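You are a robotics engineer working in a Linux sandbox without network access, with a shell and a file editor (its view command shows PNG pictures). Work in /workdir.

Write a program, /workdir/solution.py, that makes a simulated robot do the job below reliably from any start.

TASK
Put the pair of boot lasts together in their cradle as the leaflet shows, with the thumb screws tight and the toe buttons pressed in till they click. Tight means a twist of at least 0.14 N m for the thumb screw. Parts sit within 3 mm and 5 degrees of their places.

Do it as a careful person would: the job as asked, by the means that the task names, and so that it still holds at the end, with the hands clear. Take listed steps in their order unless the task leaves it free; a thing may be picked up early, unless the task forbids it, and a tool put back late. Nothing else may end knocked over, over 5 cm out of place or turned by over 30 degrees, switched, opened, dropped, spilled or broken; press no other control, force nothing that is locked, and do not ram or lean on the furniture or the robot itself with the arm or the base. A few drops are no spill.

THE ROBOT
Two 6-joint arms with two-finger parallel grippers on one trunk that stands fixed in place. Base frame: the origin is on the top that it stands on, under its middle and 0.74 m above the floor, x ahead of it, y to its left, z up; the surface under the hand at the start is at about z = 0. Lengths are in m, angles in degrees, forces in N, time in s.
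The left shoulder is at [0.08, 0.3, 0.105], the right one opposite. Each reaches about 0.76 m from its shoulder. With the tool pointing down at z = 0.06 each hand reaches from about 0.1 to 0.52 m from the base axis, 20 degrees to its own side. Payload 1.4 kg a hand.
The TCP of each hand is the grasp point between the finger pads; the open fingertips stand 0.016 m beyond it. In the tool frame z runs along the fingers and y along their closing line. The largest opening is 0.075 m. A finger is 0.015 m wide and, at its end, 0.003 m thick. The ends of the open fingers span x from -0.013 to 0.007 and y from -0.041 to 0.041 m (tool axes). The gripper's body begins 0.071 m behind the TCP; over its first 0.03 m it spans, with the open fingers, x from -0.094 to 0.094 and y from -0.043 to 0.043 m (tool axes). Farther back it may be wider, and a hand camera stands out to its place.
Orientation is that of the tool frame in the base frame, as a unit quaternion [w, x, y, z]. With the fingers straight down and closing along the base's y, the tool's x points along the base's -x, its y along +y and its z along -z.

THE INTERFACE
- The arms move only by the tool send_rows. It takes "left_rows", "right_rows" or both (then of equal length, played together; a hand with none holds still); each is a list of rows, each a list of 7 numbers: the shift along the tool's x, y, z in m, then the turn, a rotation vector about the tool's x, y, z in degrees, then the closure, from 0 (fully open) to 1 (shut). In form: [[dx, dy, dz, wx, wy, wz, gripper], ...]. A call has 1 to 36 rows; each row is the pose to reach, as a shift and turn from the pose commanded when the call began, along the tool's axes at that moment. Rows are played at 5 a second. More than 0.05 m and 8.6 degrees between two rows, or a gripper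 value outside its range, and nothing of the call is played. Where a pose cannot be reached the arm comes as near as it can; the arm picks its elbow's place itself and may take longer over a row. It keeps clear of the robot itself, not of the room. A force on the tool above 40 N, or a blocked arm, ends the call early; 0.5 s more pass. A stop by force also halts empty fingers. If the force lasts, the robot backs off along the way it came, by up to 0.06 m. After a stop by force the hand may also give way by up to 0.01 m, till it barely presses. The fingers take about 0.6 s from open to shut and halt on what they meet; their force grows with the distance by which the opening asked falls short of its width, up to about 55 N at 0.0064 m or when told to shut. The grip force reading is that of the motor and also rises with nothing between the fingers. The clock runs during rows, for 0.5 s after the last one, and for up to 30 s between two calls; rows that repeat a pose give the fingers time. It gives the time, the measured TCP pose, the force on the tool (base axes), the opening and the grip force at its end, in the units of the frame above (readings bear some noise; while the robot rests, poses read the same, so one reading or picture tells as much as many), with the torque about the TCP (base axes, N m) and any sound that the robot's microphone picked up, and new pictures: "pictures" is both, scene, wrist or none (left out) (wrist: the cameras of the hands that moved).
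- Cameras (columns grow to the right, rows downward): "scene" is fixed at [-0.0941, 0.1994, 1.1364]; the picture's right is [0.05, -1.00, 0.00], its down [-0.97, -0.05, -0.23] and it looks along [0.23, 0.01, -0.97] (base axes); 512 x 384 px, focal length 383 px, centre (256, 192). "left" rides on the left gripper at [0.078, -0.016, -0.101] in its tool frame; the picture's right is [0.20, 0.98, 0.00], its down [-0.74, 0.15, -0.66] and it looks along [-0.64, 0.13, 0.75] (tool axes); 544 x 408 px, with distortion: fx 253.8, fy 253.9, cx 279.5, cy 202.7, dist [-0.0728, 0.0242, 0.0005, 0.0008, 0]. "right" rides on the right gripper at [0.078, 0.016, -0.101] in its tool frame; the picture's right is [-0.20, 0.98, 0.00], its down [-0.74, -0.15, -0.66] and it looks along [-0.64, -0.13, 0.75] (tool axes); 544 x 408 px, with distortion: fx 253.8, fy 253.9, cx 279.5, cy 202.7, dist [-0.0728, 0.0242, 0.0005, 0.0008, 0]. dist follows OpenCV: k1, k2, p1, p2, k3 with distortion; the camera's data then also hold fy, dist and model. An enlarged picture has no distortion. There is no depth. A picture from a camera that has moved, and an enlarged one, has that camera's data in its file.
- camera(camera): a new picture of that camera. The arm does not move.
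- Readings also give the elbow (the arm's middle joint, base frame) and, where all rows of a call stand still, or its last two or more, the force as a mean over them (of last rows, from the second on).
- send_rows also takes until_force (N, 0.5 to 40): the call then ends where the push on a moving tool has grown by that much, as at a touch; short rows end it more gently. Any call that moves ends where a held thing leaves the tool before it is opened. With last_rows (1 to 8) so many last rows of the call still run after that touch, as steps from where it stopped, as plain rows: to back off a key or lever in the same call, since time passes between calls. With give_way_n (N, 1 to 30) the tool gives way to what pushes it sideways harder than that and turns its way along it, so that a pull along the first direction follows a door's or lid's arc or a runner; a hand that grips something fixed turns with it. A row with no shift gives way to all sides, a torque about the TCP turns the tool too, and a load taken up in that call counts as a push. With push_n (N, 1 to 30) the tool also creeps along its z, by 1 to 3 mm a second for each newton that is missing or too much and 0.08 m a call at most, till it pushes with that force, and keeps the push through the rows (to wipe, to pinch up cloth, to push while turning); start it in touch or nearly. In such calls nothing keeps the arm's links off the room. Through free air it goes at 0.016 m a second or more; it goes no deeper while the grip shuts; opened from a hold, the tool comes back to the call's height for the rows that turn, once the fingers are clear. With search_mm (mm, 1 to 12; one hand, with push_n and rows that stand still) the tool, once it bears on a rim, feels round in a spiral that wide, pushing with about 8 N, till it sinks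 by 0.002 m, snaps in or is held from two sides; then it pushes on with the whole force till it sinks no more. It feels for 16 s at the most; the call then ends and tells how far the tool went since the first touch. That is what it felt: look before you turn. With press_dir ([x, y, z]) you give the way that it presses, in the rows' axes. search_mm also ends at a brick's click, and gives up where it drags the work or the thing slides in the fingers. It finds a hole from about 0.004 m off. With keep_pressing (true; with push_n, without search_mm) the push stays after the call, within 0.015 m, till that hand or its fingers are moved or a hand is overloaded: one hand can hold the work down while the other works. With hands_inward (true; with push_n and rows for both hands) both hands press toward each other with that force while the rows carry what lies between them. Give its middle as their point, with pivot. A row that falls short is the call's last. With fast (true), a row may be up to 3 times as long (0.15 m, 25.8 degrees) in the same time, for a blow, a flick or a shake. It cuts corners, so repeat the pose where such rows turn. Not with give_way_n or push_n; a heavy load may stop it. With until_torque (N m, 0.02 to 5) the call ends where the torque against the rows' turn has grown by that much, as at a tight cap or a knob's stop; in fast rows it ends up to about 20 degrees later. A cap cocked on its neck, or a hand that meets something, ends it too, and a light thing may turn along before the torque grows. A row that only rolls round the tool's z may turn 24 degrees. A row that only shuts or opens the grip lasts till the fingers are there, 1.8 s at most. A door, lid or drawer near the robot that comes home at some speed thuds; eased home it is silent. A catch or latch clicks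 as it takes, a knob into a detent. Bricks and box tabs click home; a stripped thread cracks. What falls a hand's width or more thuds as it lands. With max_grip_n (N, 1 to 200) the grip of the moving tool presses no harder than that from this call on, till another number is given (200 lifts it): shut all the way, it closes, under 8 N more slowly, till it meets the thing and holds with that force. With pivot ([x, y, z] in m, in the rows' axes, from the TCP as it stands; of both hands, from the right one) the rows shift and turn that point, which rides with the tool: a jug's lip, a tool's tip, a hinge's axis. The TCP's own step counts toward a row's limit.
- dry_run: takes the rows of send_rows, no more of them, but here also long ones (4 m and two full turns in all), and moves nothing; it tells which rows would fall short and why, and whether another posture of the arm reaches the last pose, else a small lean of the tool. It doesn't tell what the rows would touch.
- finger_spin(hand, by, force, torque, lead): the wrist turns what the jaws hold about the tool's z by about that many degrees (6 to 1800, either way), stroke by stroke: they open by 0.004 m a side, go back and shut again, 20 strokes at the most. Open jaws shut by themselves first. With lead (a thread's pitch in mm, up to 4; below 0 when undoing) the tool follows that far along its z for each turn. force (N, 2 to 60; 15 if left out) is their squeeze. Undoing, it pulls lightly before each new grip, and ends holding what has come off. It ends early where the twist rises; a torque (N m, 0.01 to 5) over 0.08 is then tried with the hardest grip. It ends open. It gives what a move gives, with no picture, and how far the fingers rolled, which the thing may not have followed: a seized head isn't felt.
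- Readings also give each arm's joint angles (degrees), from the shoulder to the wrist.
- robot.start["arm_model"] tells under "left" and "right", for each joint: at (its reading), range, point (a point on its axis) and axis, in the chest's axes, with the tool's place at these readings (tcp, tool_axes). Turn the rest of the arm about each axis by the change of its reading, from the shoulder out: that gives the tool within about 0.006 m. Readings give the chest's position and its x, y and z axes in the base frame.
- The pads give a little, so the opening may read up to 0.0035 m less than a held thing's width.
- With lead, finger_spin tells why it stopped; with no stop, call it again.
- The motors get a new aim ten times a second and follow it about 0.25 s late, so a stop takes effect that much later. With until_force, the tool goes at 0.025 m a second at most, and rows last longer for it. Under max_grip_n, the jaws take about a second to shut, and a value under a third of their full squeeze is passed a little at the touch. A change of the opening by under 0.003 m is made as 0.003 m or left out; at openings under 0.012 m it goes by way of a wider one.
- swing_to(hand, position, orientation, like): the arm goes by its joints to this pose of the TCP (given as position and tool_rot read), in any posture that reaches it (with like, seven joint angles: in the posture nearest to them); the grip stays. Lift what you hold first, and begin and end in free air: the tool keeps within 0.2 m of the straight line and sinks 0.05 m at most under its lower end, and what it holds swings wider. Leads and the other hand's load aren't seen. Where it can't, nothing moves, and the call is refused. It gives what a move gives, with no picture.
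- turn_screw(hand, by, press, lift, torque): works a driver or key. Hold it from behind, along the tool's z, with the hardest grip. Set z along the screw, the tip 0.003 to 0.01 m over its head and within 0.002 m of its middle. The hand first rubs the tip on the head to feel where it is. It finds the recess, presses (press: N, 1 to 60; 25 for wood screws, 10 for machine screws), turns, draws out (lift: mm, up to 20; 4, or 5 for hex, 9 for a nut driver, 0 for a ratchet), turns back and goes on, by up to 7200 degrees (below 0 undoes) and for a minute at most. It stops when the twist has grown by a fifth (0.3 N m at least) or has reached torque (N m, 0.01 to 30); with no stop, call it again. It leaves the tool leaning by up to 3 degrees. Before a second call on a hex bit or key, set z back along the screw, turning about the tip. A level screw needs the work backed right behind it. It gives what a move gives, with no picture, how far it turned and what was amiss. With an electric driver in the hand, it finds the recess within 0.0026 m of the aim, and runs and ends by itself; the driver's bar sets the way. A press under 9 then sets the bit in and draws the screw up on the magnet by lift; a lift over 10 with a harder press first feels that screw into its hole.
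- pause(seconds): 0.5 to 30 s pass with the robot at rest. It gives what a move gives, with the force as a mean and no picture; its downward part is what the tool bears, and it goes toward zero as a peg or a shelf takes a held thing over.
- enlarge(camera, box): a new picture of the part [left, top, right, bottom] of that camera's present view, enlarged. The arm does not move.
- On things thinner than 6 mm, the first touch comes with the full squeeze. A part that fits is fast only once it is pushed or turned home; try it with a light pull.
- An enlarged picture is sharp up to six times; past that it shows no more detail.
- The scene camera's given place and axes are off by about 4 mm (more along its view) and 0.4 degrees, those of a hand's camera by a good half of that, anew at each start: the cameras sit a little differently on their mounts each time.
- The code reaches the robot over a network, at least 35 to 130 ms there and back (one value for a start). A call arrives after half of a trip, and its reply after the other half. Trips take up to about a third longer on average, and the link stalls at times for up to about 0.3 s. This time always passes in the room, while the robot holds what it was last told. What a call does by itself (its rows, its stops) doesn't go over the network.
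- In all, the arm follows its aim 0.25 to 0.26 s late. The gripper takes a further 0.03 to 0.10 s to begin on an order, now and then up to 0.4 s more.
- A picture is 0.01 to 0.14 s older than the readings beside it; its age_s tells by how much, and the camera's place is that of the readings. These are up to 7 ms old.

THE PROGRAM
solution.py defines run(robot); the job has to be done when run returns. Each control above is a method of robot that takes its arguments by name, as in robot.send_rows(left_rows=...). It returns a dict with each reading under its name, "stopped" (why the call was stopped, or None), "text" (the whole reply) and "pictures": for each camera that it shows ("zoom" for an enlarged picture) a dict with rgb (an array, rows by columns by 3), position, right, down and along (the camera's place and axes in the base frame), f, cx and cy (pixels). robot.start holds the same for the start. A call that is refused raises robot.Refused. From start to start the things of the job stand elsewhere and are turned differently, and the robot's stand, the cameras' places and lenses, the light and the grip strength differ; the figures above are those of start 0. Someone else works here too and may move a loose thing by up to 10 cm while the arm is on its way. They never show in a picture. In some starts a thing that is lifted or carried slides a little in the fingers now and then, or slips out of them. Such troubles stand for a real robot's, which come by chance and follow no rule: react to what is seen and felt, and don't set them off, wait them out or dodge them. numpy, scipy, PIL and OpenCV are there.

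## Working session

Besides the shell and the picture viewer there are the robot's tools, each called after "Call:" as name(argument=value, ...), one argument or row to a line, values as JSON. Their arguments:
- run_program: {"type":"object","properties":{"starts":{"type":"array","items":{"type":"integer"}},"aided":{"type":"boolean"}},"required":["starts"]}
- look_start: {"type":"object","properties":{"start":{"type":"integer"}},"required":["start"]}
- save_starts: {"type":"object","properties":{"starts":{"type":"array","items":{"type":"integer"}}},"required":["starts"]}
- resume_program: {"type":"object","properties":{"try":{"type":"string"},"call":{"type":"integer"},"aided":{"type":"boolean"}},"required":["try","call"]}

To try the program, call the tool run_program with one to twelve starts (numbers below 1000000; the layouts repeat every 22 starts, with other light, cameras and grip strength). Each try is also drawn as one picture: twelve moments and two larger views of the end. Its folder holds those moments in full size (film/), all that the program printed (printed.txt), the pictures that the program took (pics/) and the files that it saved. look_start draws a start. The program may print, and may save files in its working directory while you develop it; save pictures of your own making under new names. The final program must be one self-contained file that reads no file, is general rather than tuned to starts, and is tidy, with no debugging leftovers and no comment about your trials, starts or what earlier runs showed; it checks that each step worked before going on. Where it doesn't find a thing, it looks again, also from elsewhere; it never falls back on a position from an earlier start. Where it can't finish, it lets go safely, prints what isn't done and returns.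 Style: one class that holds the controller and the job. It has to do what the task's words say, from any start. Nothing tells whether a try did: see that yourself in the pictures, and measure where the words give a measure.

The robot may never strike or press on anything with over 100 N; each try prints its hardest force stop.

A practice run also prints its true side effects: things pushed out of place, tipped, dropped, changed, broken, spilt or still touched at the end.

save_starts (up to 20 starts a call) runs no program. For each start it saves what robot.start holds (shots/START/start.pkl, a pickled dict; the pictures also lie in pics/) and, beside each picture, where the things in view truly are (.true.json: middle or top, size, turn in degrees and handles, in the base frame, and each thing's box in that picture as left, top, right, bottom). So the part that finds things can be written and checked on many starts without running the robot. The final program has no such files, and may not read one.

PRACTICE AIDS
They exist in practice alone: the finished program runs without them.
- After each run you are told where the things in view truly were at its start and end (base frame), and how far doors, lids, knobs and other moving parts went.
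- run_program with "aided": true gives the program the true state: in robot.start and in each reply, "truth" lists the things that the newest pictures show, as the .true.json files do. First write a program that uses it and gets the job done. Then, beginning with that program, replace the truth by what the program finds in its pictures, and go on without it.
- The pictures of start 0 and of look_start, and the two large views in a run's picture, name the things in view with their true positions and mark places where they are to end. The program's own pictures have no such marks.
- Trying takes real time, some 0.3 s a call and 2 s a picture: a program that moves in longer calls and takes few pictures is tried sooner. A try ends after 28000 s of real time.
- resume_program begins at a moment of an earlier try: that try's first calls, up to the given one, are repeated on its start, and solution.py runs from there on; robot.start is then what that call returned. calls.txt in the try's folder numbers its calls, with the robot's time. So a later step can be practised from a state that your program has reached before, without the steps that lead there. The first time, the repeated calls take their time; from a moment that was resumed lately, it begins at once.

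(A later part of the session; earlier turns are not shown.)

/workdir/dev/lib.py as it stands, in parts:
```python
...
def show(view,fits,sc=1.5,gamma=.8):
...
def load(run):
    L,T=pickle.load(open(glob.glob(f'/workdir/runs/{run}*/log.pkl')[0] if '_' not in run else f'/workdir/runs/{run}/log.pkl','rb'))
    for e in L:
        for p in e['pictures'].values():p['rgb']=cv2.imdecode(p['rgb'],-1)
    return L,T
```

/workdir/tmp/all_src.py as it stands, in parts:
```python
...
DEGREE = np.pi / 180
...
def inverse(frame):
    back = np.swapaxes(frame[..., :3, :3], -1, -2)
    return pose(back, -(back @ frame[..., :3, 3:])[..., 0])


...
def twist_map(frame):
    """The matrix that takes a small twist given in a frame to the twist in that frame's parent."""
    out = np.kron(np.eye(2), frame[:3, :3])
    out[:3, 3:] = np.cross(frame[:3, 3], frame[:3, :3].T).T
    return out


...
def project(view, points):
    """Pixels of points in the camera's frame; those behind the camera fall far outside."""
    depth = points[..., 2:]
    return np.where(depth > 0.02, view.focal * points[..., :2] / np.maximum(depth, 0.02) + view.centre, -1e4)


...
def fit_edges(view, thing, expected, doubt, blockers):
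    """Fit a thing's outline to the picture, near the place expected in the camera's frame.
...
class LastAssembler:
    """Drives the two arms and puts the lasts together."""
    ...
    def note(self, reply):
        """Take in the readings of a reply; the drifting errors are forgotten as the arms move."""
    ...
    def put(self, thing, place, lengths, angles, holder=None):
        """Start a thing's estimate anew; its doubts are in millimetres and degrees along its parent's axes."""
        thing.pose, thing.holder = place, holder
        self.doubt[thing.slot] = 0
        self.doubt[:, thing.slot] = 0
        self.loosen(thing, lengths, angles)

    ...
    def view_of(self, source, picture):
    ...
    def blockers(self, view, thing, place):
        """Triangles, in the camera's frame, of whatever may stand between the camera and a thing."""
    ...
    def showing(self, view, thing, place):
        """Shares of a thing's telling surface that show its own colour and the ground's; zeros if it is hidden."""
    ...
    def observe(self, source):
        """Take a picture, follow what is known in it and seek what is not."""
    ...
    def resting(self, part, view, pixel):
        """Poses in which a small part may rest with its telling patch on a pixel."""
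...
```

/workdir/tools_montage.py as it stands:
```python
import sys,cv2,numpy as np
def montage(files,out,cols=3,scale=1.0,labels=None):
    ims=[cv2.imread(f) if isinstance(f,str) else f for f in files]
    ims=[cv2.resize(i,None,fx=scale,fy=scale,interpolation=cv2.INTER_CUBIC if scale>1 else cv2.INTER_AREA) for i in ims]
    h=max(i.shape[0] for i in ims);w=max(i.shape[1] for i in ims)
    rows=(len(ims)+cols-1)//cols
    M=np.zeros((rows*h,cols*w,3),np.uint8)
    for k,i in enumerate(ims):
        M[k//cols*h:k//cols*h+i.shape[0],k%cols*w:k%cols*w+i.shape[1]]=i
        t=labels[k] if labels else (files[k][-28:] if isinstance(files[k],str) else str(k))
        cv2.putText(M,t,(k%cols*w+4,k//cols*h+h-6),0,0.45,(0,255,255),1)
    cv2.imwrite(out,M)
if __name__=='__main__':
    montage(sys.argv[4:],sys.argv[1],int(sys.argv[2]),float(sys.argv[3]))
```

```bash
            shown &= (along < 0) | (along > distance) | (np.sum(centre ** 2, -1)[:, None] - along ** 2 > radius ** 2)
        steepness = np.clip((cameras[:, None, 2, 3] - points[:, 2]) / distance, 0, 1)
        return shown * 0.254 / distance * np.sqrt(steepness)

    def scan(self, arm, places, needs, count, enough=lambda: False, around=None):
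        """Look at places from up to so many sides, always where most is gained; the needs are lowered in place."""
        self.set_opening(arm, 0.0)
        used, weights = [], needs.copy()
        for _ in range(count):
            if enough():
                return
            room = self.room(arm, floor=SAFE_HEIGHT if self.missing(MIDDLES) else 0.05)
            postures = self.lookouts(arm, room, around)
            cameras = tool_pose(arm.side, postures) @ self.mount(arm)
            wanted = self.random.permutation(np.flatnonzero(needs > 0.02))[:500]
            if len(wanted) == 0 or len(postures) == 0:
                return
            gains = ramp(self.sight(arm, postures, places[wanted]), 0.25, 0.75) @ needs[wanted]
            for camera in used:
                gains *= ramp(norm(cameras[:, :3, 3] - camera[:3, 3]) + 0.2 * norm(cameras[:, :3, 2] - camera[:3, 2]),
                              0.04, 0.2)
            order = np.argsort(-gains / (1.5 + np.abs(postures - arm.q) @ JOINT_LEVERS))[:4]
            if gains[order[0]] < 0.004 * weights[wanted].sum() or not any(
                    self.travel(arm, postures[i], room) for i in order):
                return
            used.append(self.observe(arm).camera)
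            needs *= 1 - 0.9 * ramp(self.sight(arm, self.true_posture(arm)[None], places)[0], 0.25, 0.75)

    def calibrated(self, arm):
        return np.sqrt(np.diag(self.doubt)[arm.slot[OFFSET]]).max() < 0.55

    def survey(self):
        """Find the cradle, learn how the arms stand by looking at it, then search the table for what is missing."""
        places = CELLS[6:-10:3, ::3].reshape(-1, 3) + [0, 0, 0.01]
        if self.cradle.pose is None:
            self.observe(self.scene)
            needs = 1.0 * (np.abs(places[:, :2] - [0.3, 0]) < [0.15, 0.5]).all(1)
            for arm in self.arms:
                self.scan(arm, places, needs, 6, lambda: self.cradle.pose is not None)
                self.park(arm)
            if self.cradle.pose is None:
                return
        away = np.abs(places[:, 1] - self.cradle.pose[1, 3])
        for _ in range(3):
            needs = ramp(away, 0.65, 0.45)
            for arm in sorted(self.arms, key=lambda arm: -arm.side * self.cradle.pose[1, 3]):
                marks = np.concatenate([apply(thing.pose, thing.shape.sparse[::4]) for thing in self.known()])
                self.scan(arm, marks, np.ones(len(marks)), 4, lambda: self.calibrated(arm))
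                needs *= places[:, 1] < self.wall + 0.1
                self.scan(arm, places, needs, 9, lambda: not self.missing(COLOURS))
                self.park(arm)
                if not self.missing(COLOURS):
                    return
'''
open(p,'w').write(s)

p='src/d_state.py';s=open(p).read()
s=s.replace('''           'thimble': 'steel'}
''','''           'thimble': 'steel', 'button': None}

# Small parts: the tint that gives one away, if not its own colour, and that patch's area; how far the origin lies
# above the patch; the tilts at which the part can rest, with the patch's height. Lengths are in millimetres.
CLUES = {'screw': (None, 330e-6), 'thimble': ('hollow', 65e-6), 'button': (None, 200e-6)}
PATCH_SHIFTS = {'screw': 0, 'thimble': -4, 'button': 2}
RESTS = {'screw': ((82, 11), (180, 6), (0, 62)), 'thimble': ((0, 42),), 'button': ((90, 7), (180, 8), (0, 11))}

LEAFLET_SLOPE = 1.46
SAFE_HEIGHT = 0.11
''')
s=s.replace("colour=COLOURS.get(kind, 'red' if side > 0 else 'blue')","colour=COLOURS[kind] or ('red' if side > 0 else 'blue')")
open(p,'w').write(s)

p='src/e_motion.py';s=open(p).read()
s+='''
    def set_opening(self, arm, opening):
        grip = 1 - min(opening / FULL_OPENING, 1)
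        if abs(grip - arm.grip) > 0.01:
            arm.grip = grip
            self.send(arm, np.stack([arm.command] * 3))

    def park(self, arm):
        """Lift an arm out of the way of the other one and of the fixed camera."""
        goal = np.array([0 if arm.side > 0 else 20, -10, 60, 70, 90, 0.0]) + arm.errors[OFFSET]
        return np.abs(self.true_posture(arm) - goal).max() < 4 or self.travel(arm, goal)

    def wake(self, arm):
        """Shut the fingers and rise from the pose in which the arm was left."""
        self.resync(arm)
        arm.grip = 1.0
        self.follow(arm, [np.linspace(self.true_posture(arm), [0 if arm.side > 0 else 20, -10, 60, 70, 90, 0], 40)], 0.2)
'''
open(p,'w').write(s)
E
cat > dev/t.py <<'E'
from lib import *
L,T=load('012_start16')
class Replay:
    def __init__(s): s.start=L[0];s.i=0
    def camera(s,camera): return L[s.i]
    def enlarge(s,camera,box):
        p=dict(L[s.i]['pictures'][camera]);v=make_view(p);x0,y0,x1,y1=box;k=544/(x1-x0)
        p.pop('dist');p['rgb']=cv2.resize(v.rgb[y0:y1,x0:x1],(544,int(round((y1-y0)*k))),interpolation=cv2.INTER_CUBIC);p['f']*=k;p['cx']=(p['cx']-x0)*k;p['cy']=(p['cy']-y0)*k
        return {'pictures':{'zoom':p}}
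R=Replay();J=LastAssembler(R);J.log=print
for i,e in enumerate(L[1:],1):
    R.i=i
    if 'left_opening' in e:J.note(e)
    elif e['call']=='camera':
        src={'scene':J.scene,'left':J.arms[0],'right':J.arms[1]}[e['kw']['camera']]
        t=time.time();v=J.observe(src);print('==',i,src.name,v.seen,'%.2f'%J.aim_doubt(v),src.table,'%.1fs'%(time.time()-t),J.calibrated(J.arms[0]))
print(J.cradle.pose[:3,3],J.wall,J.far)
for th in T:
    t,P=truth_pose(J,th)
    if t and t.pose is not None:print(t.name,(t.pose[:3,3]-P[:3,3])*1000,rotation_vector(inverse(P)@t.pose)/DEGREE)
    elif t:print(t.name,'missing')
    elif any(k in th['name'] for k in('screw','thimble','button')):print(th['name'],th['centre'])
for p in J.parts[6:]:print(p.name,None if p.pose is None else p.pose[:3,3])
h=np.logical_and.accumulate(~J.clear).sum(0);im=cv2.resize(cv2.applyColorMap((h*50).astype(np.uint8),cv2.COLORMAP_JET)[::-1,::-1],None,fx=5,fy=5,interpolation=0);cv2.imwrite('/workdir/tmp/m.png',im)
E
export OMP_NUM_THREADS=1 OPENBLAS_NUM_THREADS=1; rm -f tmp/m.png; cd dev; python3 t.py 2>&1 | cut -c1-220
```

```text
== 5 scene [] 0.49 [ 0.078 -0.172  4.874] 0.1s False
== 7 left [] 6.19 [ 0.082 -0.178  5.074] 0.0s False
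heel [('l', np.float64(0.89)), ('r', np.float64(0.51)), ('l', np.float64(0.0)), ('r', np.float64(0.0)), ('l', np.float64(0.0)), ('r', np.float64(0.0))] 1
heel [('r', np.float64(0.0)), ('r', np.float64(0.0)), ('r', np.float64(0.0))] 0
fore [('l', np.float64(0.0)), ('r', np.float64(0.0)), ('l', np.float64(0.79)), ('r', np.float64(0.0)), ('l', np.float64(0.0)), ('r', np.float64(0.0))] 1
heel [('r', np.float64(0.0)), ('r', np.float64(0.0)), ('r', np.float64(0.0))] 0
fore [('r', np.float64(0.0)), ('r', np.float64(0.0)), ('r', np.float64(0.0))] 0
instep [('l', np.float64(0.0)), ('r', np.float64(0.0)), ('l', np.float64(0.0)), ('r', np.float64(0.0)), ('l', np.float64(0.0)), ('r', np.float64(0.0))] 0
left thimble [0.311 0.069 0.045] None 0
left thimble [0.695 0.428 0.045] None 0
left thimble [0.555 0.33  0.045] None 0
left thimble [0.599 0.374 0.045] None 0
left thimble [0.462 0.268 0.045] None 0
left thimble [0.555 0.345 0.045] None 0
left thimble [0.278 0.311 0.045] None 0
right thimble [0.311 0.069 0.045] None 0
right thimble [0.695 0.428 0.045] None 0
right thimble [0.599 0.374 0.045] None 0
right thimble [0.462 0.268 0.045] None 0
right thimble [0.278 0.311 0.045] None 0
right button [0.514 0.611 0.01 ] None 0
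== 9 left ['cradle'] 0.63 [ 0.082 -0.179  5.06 ] 2.3s False
heel [('r', np.float64(0.0)), ('r', np.float64(0.82)), ('r', np.float64(0.0))] 2
fore [('r', np.float64(0.0)), ('r', np.float64(0.0)), ('r', np.float64(0.0))] 0
instep [('l', np.float64(0.0)), ('r', np.float64(0.0)), ('l', np.float64(0.0)), ('r', np.float64(0.0)), ('l', np.float64(0.0)), ('r', np.float64(0.0))] 0
left thimble [0.556 0.346 0.045] None 0
right button [0.515 0.612 0.01 ] None 0
== 11 left ['cradle', 'left heel', 'left fore'] 0.51 [ 0.082 -0.179  5.051] 1.3s False
fore [('r', np.float64(0.0)), ('r', np.float64(0.0)), ('r', np.float64(0.0))] 0
instep [('l', np.float64(0.0)), ('r', np.float64(0.0)), ('l', np.float64(0.0)), ('r', np.float64(0.0)), ('l', np.float64(0.0)), ('r', np.float64(0.0))] 0
left thimble [ 0.483 -0.114  0.045] None 0
left thimble [ 0.102 -0.17   0.045] None 0
left thimble [ 0.058 -0.171  0.045] None 0
left thimble [0.332 0.007 0.045] None 0
left thimble [0.258 0.065 0.045] None 0
left thimble [0.21  0.066 0.045] None 0
left thimble [0.55  0.311 0.045] None 0
left thimble [0.551 0.362 0.045] None 0
left thimble [0.592 0.403 0.045] None 0
right thimble [ 0.483 -0.114  0.045] None 0
right thimble [ 0.102 -0.17   0.045] None 0
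right thimble [ 0.058 -0.171  0.045] None 0
right thimble [0.332 0.007 0.045] None 0
right thimble [0.258 0.065 0.045] None 0
right thimble [0.21  0.066 0.045] None 0
right thimble [0.55  0.311 0.045] None 0
right thimble [0.551 0.362 0.045] None 0
right thimble [0.592 0.403 0.045] None 0
left button [0.279 0.004 0.01 ] None 0
== 13 left ['cradle', 'left heel', 'left fore'] 0.49 [ 0.083 -0.18   5.028] 1.5s False
fore [('r', np.float64(0.0)), ('r', np.float64(0.0)), ('r', np.float64(0.0))] 0
instep [('l', np.float64(0.0)), ('r', np.float64(0.0)), ('l', np.float64(0.0)), ('r', np.float64(0.0)), ('l', np.float64(0.84)), ('r', np.float64(0.0))] 2
fore [('r', np.float64(0.0)), ('r', np.float64(0.0)), ('r', np.float64(0.0))] 0
instep [('r', np.float64(0.0)), ('r', np.float64(0.0)), ('r', np.float64(0.0))] 0
left thimble [0.614 0.474 0.045] None 0
left thimble [0.583 0.439 0.045] None 0
left thimble [0.289 0.432 0.045] None 0
left thimble [0.277 0.433 0.045] None 0
left thimble [0.613 0.346 0.045] None 0
left thimble [0.579 0.317 0.045] None 0
left thimble [0.558 0.277 0.045] None 0
right thimble [0.614 0.474 0.045] None 0
right thimble [0.583 0.439 0.045] None 0
right thimble [0.613 0.346 0.045] None 0
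right thimble [0.579 0.317 0.045] None 0
right thimble [0.558 0.277 0.045] None 0
== 15 left ['cradle', 'right heel'] 0.41 [ 0.083 -0.18   5.028] 1.7s False
fore [('r', np.float64(0.0)), ('r', np.float64(0.0)), ('r', np.float64(0.0))] 3
instep [('r', np.float64(0.0)), ('r', np.float64(0.0)), ('r', np.float64(0.0))] 0
left screw [ 0.368 -0.138  0.014] None 0
left screw [ 0.474 -0.125  0.014] None 0
right screw [ 0.368 -0.138  0.014] None 0
right screw [ 0.474 -0.125  0.014] None 0
left thimble [ 0.274 -0.326  0.045] None 0
left thimble [ 0.217 -0.252  0.045] None 0
left thimble [0.027 0.007 0.045] None 0
left thimble [ 0.271 -0.21   0.045] None 0
left thimble [0.198 0.055 0.045] None 0
left thimble [ 0.55  -0.234  0.045] None 0
left thimble [ 0.597 -0.173  0.045] None 0
right thimble [ 0.274 -0.326  0.045] None 0
right thimble [ 0.217 -0.252  0.045] None 0
right thimble [0.027 0.007 0.045] None 0
right thimble [ 0.271 -0.21   0.045] None 0
right thimble [0.198 0.055 0.045] None 0
right thimble [ 0.55  -0.234  0.045] None 0
right thimble [ 0.597 -0.173  0.045] None 0
== 17 left ['cradle', 'left fore'] 0.42 [ 0.083 -0.18   5.009] 3.0s False
fore [('r', np.float64(0.14)), ('r', np.float64(0.0)), ('r', np.float64(0.22))] 2
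instep [('r', np.float64(0.0)), ('r', np.float64(0.0)), ('r', np.float64(0.0))] 0
left thimble [0.178 0.069 0.045] None 0
left thimble [ 0.439 -0.185  0.045] None 0
left thimble [ 0.439 -0.155  0.045] None 0
right thimble [0.178 0.069 0.045] None 0
right thimble [ 0.439 -0.185  0.045] None 0
right thimble [ 0.439 -0.155  0.045] None 0
== 19 left ['cradle', 'left fore'] 0.40 [ 0.083 -0.179  5.   ] 1.2s False
fore [('r', np.float64(0.17)), ('r', np.float64(0.0)), ('r', np.float64(0.0))] 3
instep [('r', np.float64(0.0)), ('r', np.float64(0.0)), ('r', np.float64(0.0))] 0
left thimble [ 0.043 -0.179  0.045] None 0
left thimble [-0.079 -0.241  0.045] None 0
right thimble [ 0.043 -0.179  0.045] None 0
right thimble [-0.079 -0.241  0.045] None 0
== 21 left [] 0.64 [ 0.083 -0.179  4.983] 1.1s False
fore [('r', np.float64(0.3)), ('r', np.float64(0.0)), ('r', np.float64(0.0))] 3
instep [('r', np.float64(0.0)), ('r', np.float64(0.0)), ('r', np.float64(0.0))] 0
left thimble [ 0.173 -0.279  0.045] None 0
right thimble [ 0.173 -0.279  0.045] None 0
== 23 left [] 0.64 [ 0.083 -0.179  4.965] 1.0s False
fore [('r', np.float64(0.13)), ('r', np.float64(0.0)), ('r', np.float64(0.0))] 3
instep [('r', np.float64(0.0)), ('r', np.float64(0.0)), ('r', np.float64(0.0))] 0
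left screw [ 0.462 -0.131  0.014] None 0
left thimble [0.332 0.01  0.045] None 0
left thimble [ 0.483 -0.114  0.045] None 0
left thimble [ 0.561 -0.198  0.045] None 0
left thimble [ 0.535 -0.247  0.045] None 0
left thimble [ 0.557 -0.34   0.045] None 0
left thimble [ 0.512 -0.302  0.045] None 0
right thimble [ 0.561 -0.198  0.045] None 0
right thimble [ 0.535 -0.247  0.045] None 0
right thimble [ 0.557 -0.34   0.045] None 0
right thimble [ 0.512 -0.302  0.045] None 0
left button [0.28  0.008 0.01 ] 0.53 3
== 25 left [] 0.67 [ 0.083 -0.179  4.955] 2.2s False
fore [('r', np.float64(0.29)), ('r', np.float64(0.0)), ('r', np.float64(0.0))] 3
instep [('r', np.float64(0.0)), ('r', np.float64(0.0)), ('r', np.float64(0.0))] 0
left thimble [0.296 0.429 0.045] None 0
left thimble [0.606 0.395 0.045] None 0
left thimble [0.556 0.368 0.045] None 0
left thimble [0.555 0.346 0.045] None 0
left thimble [0.553 0.312 0.045] None 0
left thimble [0.538 0.3   0.045] None 0
right thimble [0.606 0.395 0.045] None 0
right thimble [0.538 0.3   0.045] None 0
== 27 left ['cradle', 'right heel', 'left fore'] 0.36 [ 0.083 -0.179  4.956] 1.5s False
fore [('r', np.float64(0.15)), ('r', np.float64(0.0)), ('r', np.float64(0.0))] 3
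instep [('r', np.float64(0.0)), ('r', np.float64(0.0)), ('r', np.float64(0.0))] 0
left thimble [ 0.282 -0.19   0.045] None 0
left thimble [ 0.286 -0.307  0.045] None 0
left thimble [0.304 0.065 0.045] None 0
left thimble [ 0.503 -0.235  0.045] None 0
left thimble [ 0.497 -0.212  0.045] None 0
left thimble [ 0.586 -0.358  0.045] None 0
right thimble [ 0.282 -0.19   0.045] None 0
right thimble [ 0.286 -0.307  0.045] None 0
right thimble [ 0.503 -0.235  0.045] None 0
right thimble [ 0.497 -0.212  0.045] None 0
right thimble [ 0.586 -0.358  0.045] None 0
== 29 left ['left instep'] 0.46 [ 0.083 -0.179  4.952] 1.7s False
fore [('r', np.float64(0.14)), ('r', np.float64(0.0)), ('r', np.float64(0.0))] 3
instep [('r', np.float64(0.0)), ('r', np.float64(0.0)), ('r', np.float64(0.0))] 0
left thimble [0.27  0.432 0.045] None 0
left thimble [0.288 0.749 0.045] None 0
left thimble [0.294 0.767 0.045] None 0
left thimble [0.442 0.479 0.045] None 0
left thimble [0.584 0.277 0.045] None 0
left thimble [0.663 0.341 0.045] None 0
right thimble [0.288 0.749 0.045] None 0
right thimble [0.294 0.767 0.045] None 0
right thimble [0.442 0.479 0.045] None 0
right thimble [0.584 0.277 0.045] None 0
right thimble [0.663 0.341 0.045] None 0
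== 32 left ['cradle', 'right heel'] 0.36 [ 0.083 -0.179  4.952] 1.8s False
fore [('r', np.float64(0.14)), ('r', np.float64(0.0)), ('r', np.float64(0.0))] 3
instep [('r', np.float64(0.0)), ('r', np.float64(0.54)), ('r', np.float64(0.0))] 3
fore [('r', np.float64(0.0)), ('r', np.float64(0.0)), ('r', np.float64(0.0))] 3
left screw [0.374 0.339 0.014] 0.52 4
left thimble [0.566 0.467 0.045] None 0
left thimble [0.507 0.426 0.045] None 0
left thimble [0.539 0.439 0.045] None 0
left thimble [0.648 0.477 0.045] None 0
left thimble [0.449 0.288 0.045] None 0
right thimble [0.566 0.467 0.045] None 0
right thimble [0.507 0.426 0.045] None 0
right thimble [0.539 0.439 0.045] None 0
right thimble [0.648 0.477 0.045] None 0
right thimble [0.449 0.288 0.045] None 0
== 35 left ['cradle', 'left heel', 'left instep'] 0.32 [ 0.083 -0.179  4.952] 3.0s True
fore [('r', np.float64(0.28)), ('r', np.float64(0.0)), ('r', np.float64(0.28))] 3
left thimble [0.632 0.591 0.045] None 0
left thimble [0.621 0.45  0.045] None 0
right thimble [0.632 0.591 0.045] None 0
right thimble [0.621 0.45  0.045] None 0
right button [0.517 0.616 0.01 ] None 0
== 38 left ['cradle', 'right heel', 'left screw'] 0.32 [ 0.083 -0.179  4.952] 1.6s True
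fore [('r', np.float64(0.0)), ('r', np.float64(0.0)), ('r', np.float64(0.14))] 3
left thimble [ 0.569 -0.174  0.045] None 0
left thimble [ 0.607 -0.221  0.045] None 0
left thimble [ 0.551 -0.258  0.045] None 0
left thimble [ 0.599 -0.365  0.045] None 0
right thimble [ 0.569 -0.174  0.045] None 0
right thimble [ 0.607 -0.221  0.045] None 0
right thimble [ 0.551 -0.258  0.045] None 0
right thimble [ 0.599 -0.365  0.045] None 0
== 41 left ['left button'] 0.44 [ 0.083 -0.179  4.952] 1.4s True
fore [('r', np.float64(0.0)), ('r', np.float64(0.0)), ('r', np.float64(0.0))] 3
== 45 right [] 6.22 [ 0.06 -0.18  4.9 ] 0.8s True
fore [('r', np.float64(0.0)), ('r', np.float64(0.0)), ('r', np.float64(0.0))] 3
== 47 right [] 6.22 [ 0.06 -0.18  4.9 ] 0.8s True
fore [('r', np.float64(0.0)), ('r', np.float64(0.0)), ('r', np.float64(0.13))] 3
left thimble [-0.11  -0.189  0.045] None 0
left thimble [ 0.082 -0.272  0.045] None 0
left thimble [0.012 0.142 0.045] None 0
left thimble [ 0.187 -0.244  0.045] None 0
right thimble [-0.11  -0.189  0.045] None 0
right thimble [ 0.082 -0.272  0.045] None 0
right thimble [0.012 0.142 0.045] None 0
right thimble [ 0.187 -0.244  0.045] None 0
== 49 right ['cradle'] 1.35 [ 0.074 -0.183  4.862] 1.3s True
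fore [('r', np.float64(0.0)), ('r', np.float64(0.0)), ('r', np.float64(0.13))] 3
left thimble [ 0.005 -0.016  0.045] None 0
left thimble [0.152 0.08  0.045] None 0
left thimble [0.278 0.088 0.045] None 0
left thimble [0.298 0.033 0.045] None 0
left thimble [ 0.554 -0.106  0.045] None 0
left thimble [ 0.674 -0.082  0.045] None 0
right thimble [ 0.005 -0.016  0.045] None 0
right thimble [0.152 0.08  0.045] None 0
right thimble [0.278 0.088 0.045] None 0
right thimble [0.298 0.033 0.045] None 0
right thimble [ 0.554 -0.106  0.045] None 0
right thimble [ 0.674 -0.082  0.045] None 0
== 51 right [] 1.49 [ 0.073 -0.181  4.904] 1.6s True
[0.326 0.379 0.   ] 0.7900000000000014 0.46269950942984783
left fore [-9.999 -0.027  0.411] [ 0.156  0.045 -0.09 ]
left heel [-9.399 -2.598 -0.165] [ 0.095 -0.097 -0.746]
left instep [-10.717  -2.627  -0.288] [ 0.014  0.118 -0.694]
steel thimble [0.341, 0.01, 0.021]
right fore missing
right heel [-6.858 -1.112 -0.293] [-0.196 -0.196 -0.288]
steel thimble [0.3, 0.769, 0.021]
thumb screw [0.409, 0.339, 0.013]
blue toe button [0.525, 0.621, 0.007]
right instep [ -29.82  -636.63     0.011] [  0.123  -0.014 -18.947]
red toe button [0.289, 0.009, 0.007]
thumb screw [0.019, 0.609, 0.008]
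left screw [0.375 0.339 0.014]
right screw None
left thimble None
right thimble None
left button [0.274 0.001 0.002]
right button None
```

```bash
cd /workdir; cat > dev/t2.py <<'E'
from lib import *
L,T=load('012_start16')
class Replay:
    def __init__(s): s.start=L[0];s.i=0
    def camera(s,camera): return L[s.i]
R=Replay();J=LastAssembler(R);J.seek_small_parts=lambda v:0
ims=[]
def crop(v,f,c):
    im=show(v,[f],2.5,.7);u=(c*2.5).astype(int);u=np.clip(u,330,[im.shape[1]-330,im.shape[0]-330]);return im[u[1]-270:u[1]+270,u[0]-270:u[0]+270]
for i,e in enumerate(L[1:43],1):
    R.i=i
    if 'left_opening' in e:J.note(e)
    elif e['call']=='camera':
        src={'scene':J.scene,'left':J.arms[0],'right':J.arms[1]}[e['kw']['camera']];v=J.observe(src)
    else:
        z=J.view_of(src,e['pictures']['zoom']);name={30:'left thimble',33:'right thimble',36:'left screw',39:'right button',42:'left button'}[i]
        part=[p for p in J.parts if p.name==name][0];px={30:(192,185),33:(352,247),36:(220,200),39:(305,103),42:(203,183)}[i]
        px=np.array(px,float);out=[]
        for place in J.resting(part,z,px):
            J.put(part,place,2.5,(2,2,10));local=inverse(z.camera)@place
            doubt=twist_map(local)@J.doubt[np.ix_(part.slot,part.slot)]@twist_map(local).T
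            f=fit_edges(z,part,local,doubt,J.blockers(z,part,local))
            if f:out.append(((f.matched-.3).sum(),f))
        f=max(out,key=lambda o:o[0])[1];W=z.camera@f.place;print(name,f.share,J.showing(z,part,f.place),W[:3,3],np.arccos(W[2,2])/DEGREE,z.focal/f.place[2,3]/1000);part.pose=None
        ims.append(crop(z,f,project(z,f.place[:3,3])+[40*(i==36),0]))
montage(ims,'/workdir/tmp/m.png',3,1)
E
export OMP_NUM_THREADS=1 OPENBLAS_NUM_THREADS=1; rm -f tmp/m.png; cd dev; python3 t2.py 2>&1 | cut -c1-220|tail
```

```text
left thimble 0.6914457869172955 (np.float32(1.0), np.float32(0.01493931)) [0.329 0.009 0.042] 1.6568486409306078 3.4229731350552233
right thimble 0.683899050887146 (np.float32(1.0), np.float32(0.0)) [0.294 0.768 0.04 ] 0.32339880081654787 2.567514296157998
left screw 0.6856462331004294 (np.float32(0.8483929), np.float32(0.10572064)) [0.374 0.339 0.015] 80.54376575535709 3.543133593068116
right button 0.55410681426209 (np.float32(0.5920459), np.float32(0.011431742)) [0.52  0.616 0.005] 88.34823695809955 3.373327730246797
left button 0.7490171657248246 (np.float32(0.6749168), np.float32(0.22774695)) [0.275 0.001 0.003] 88.80150679933404 4.996681357232233
```

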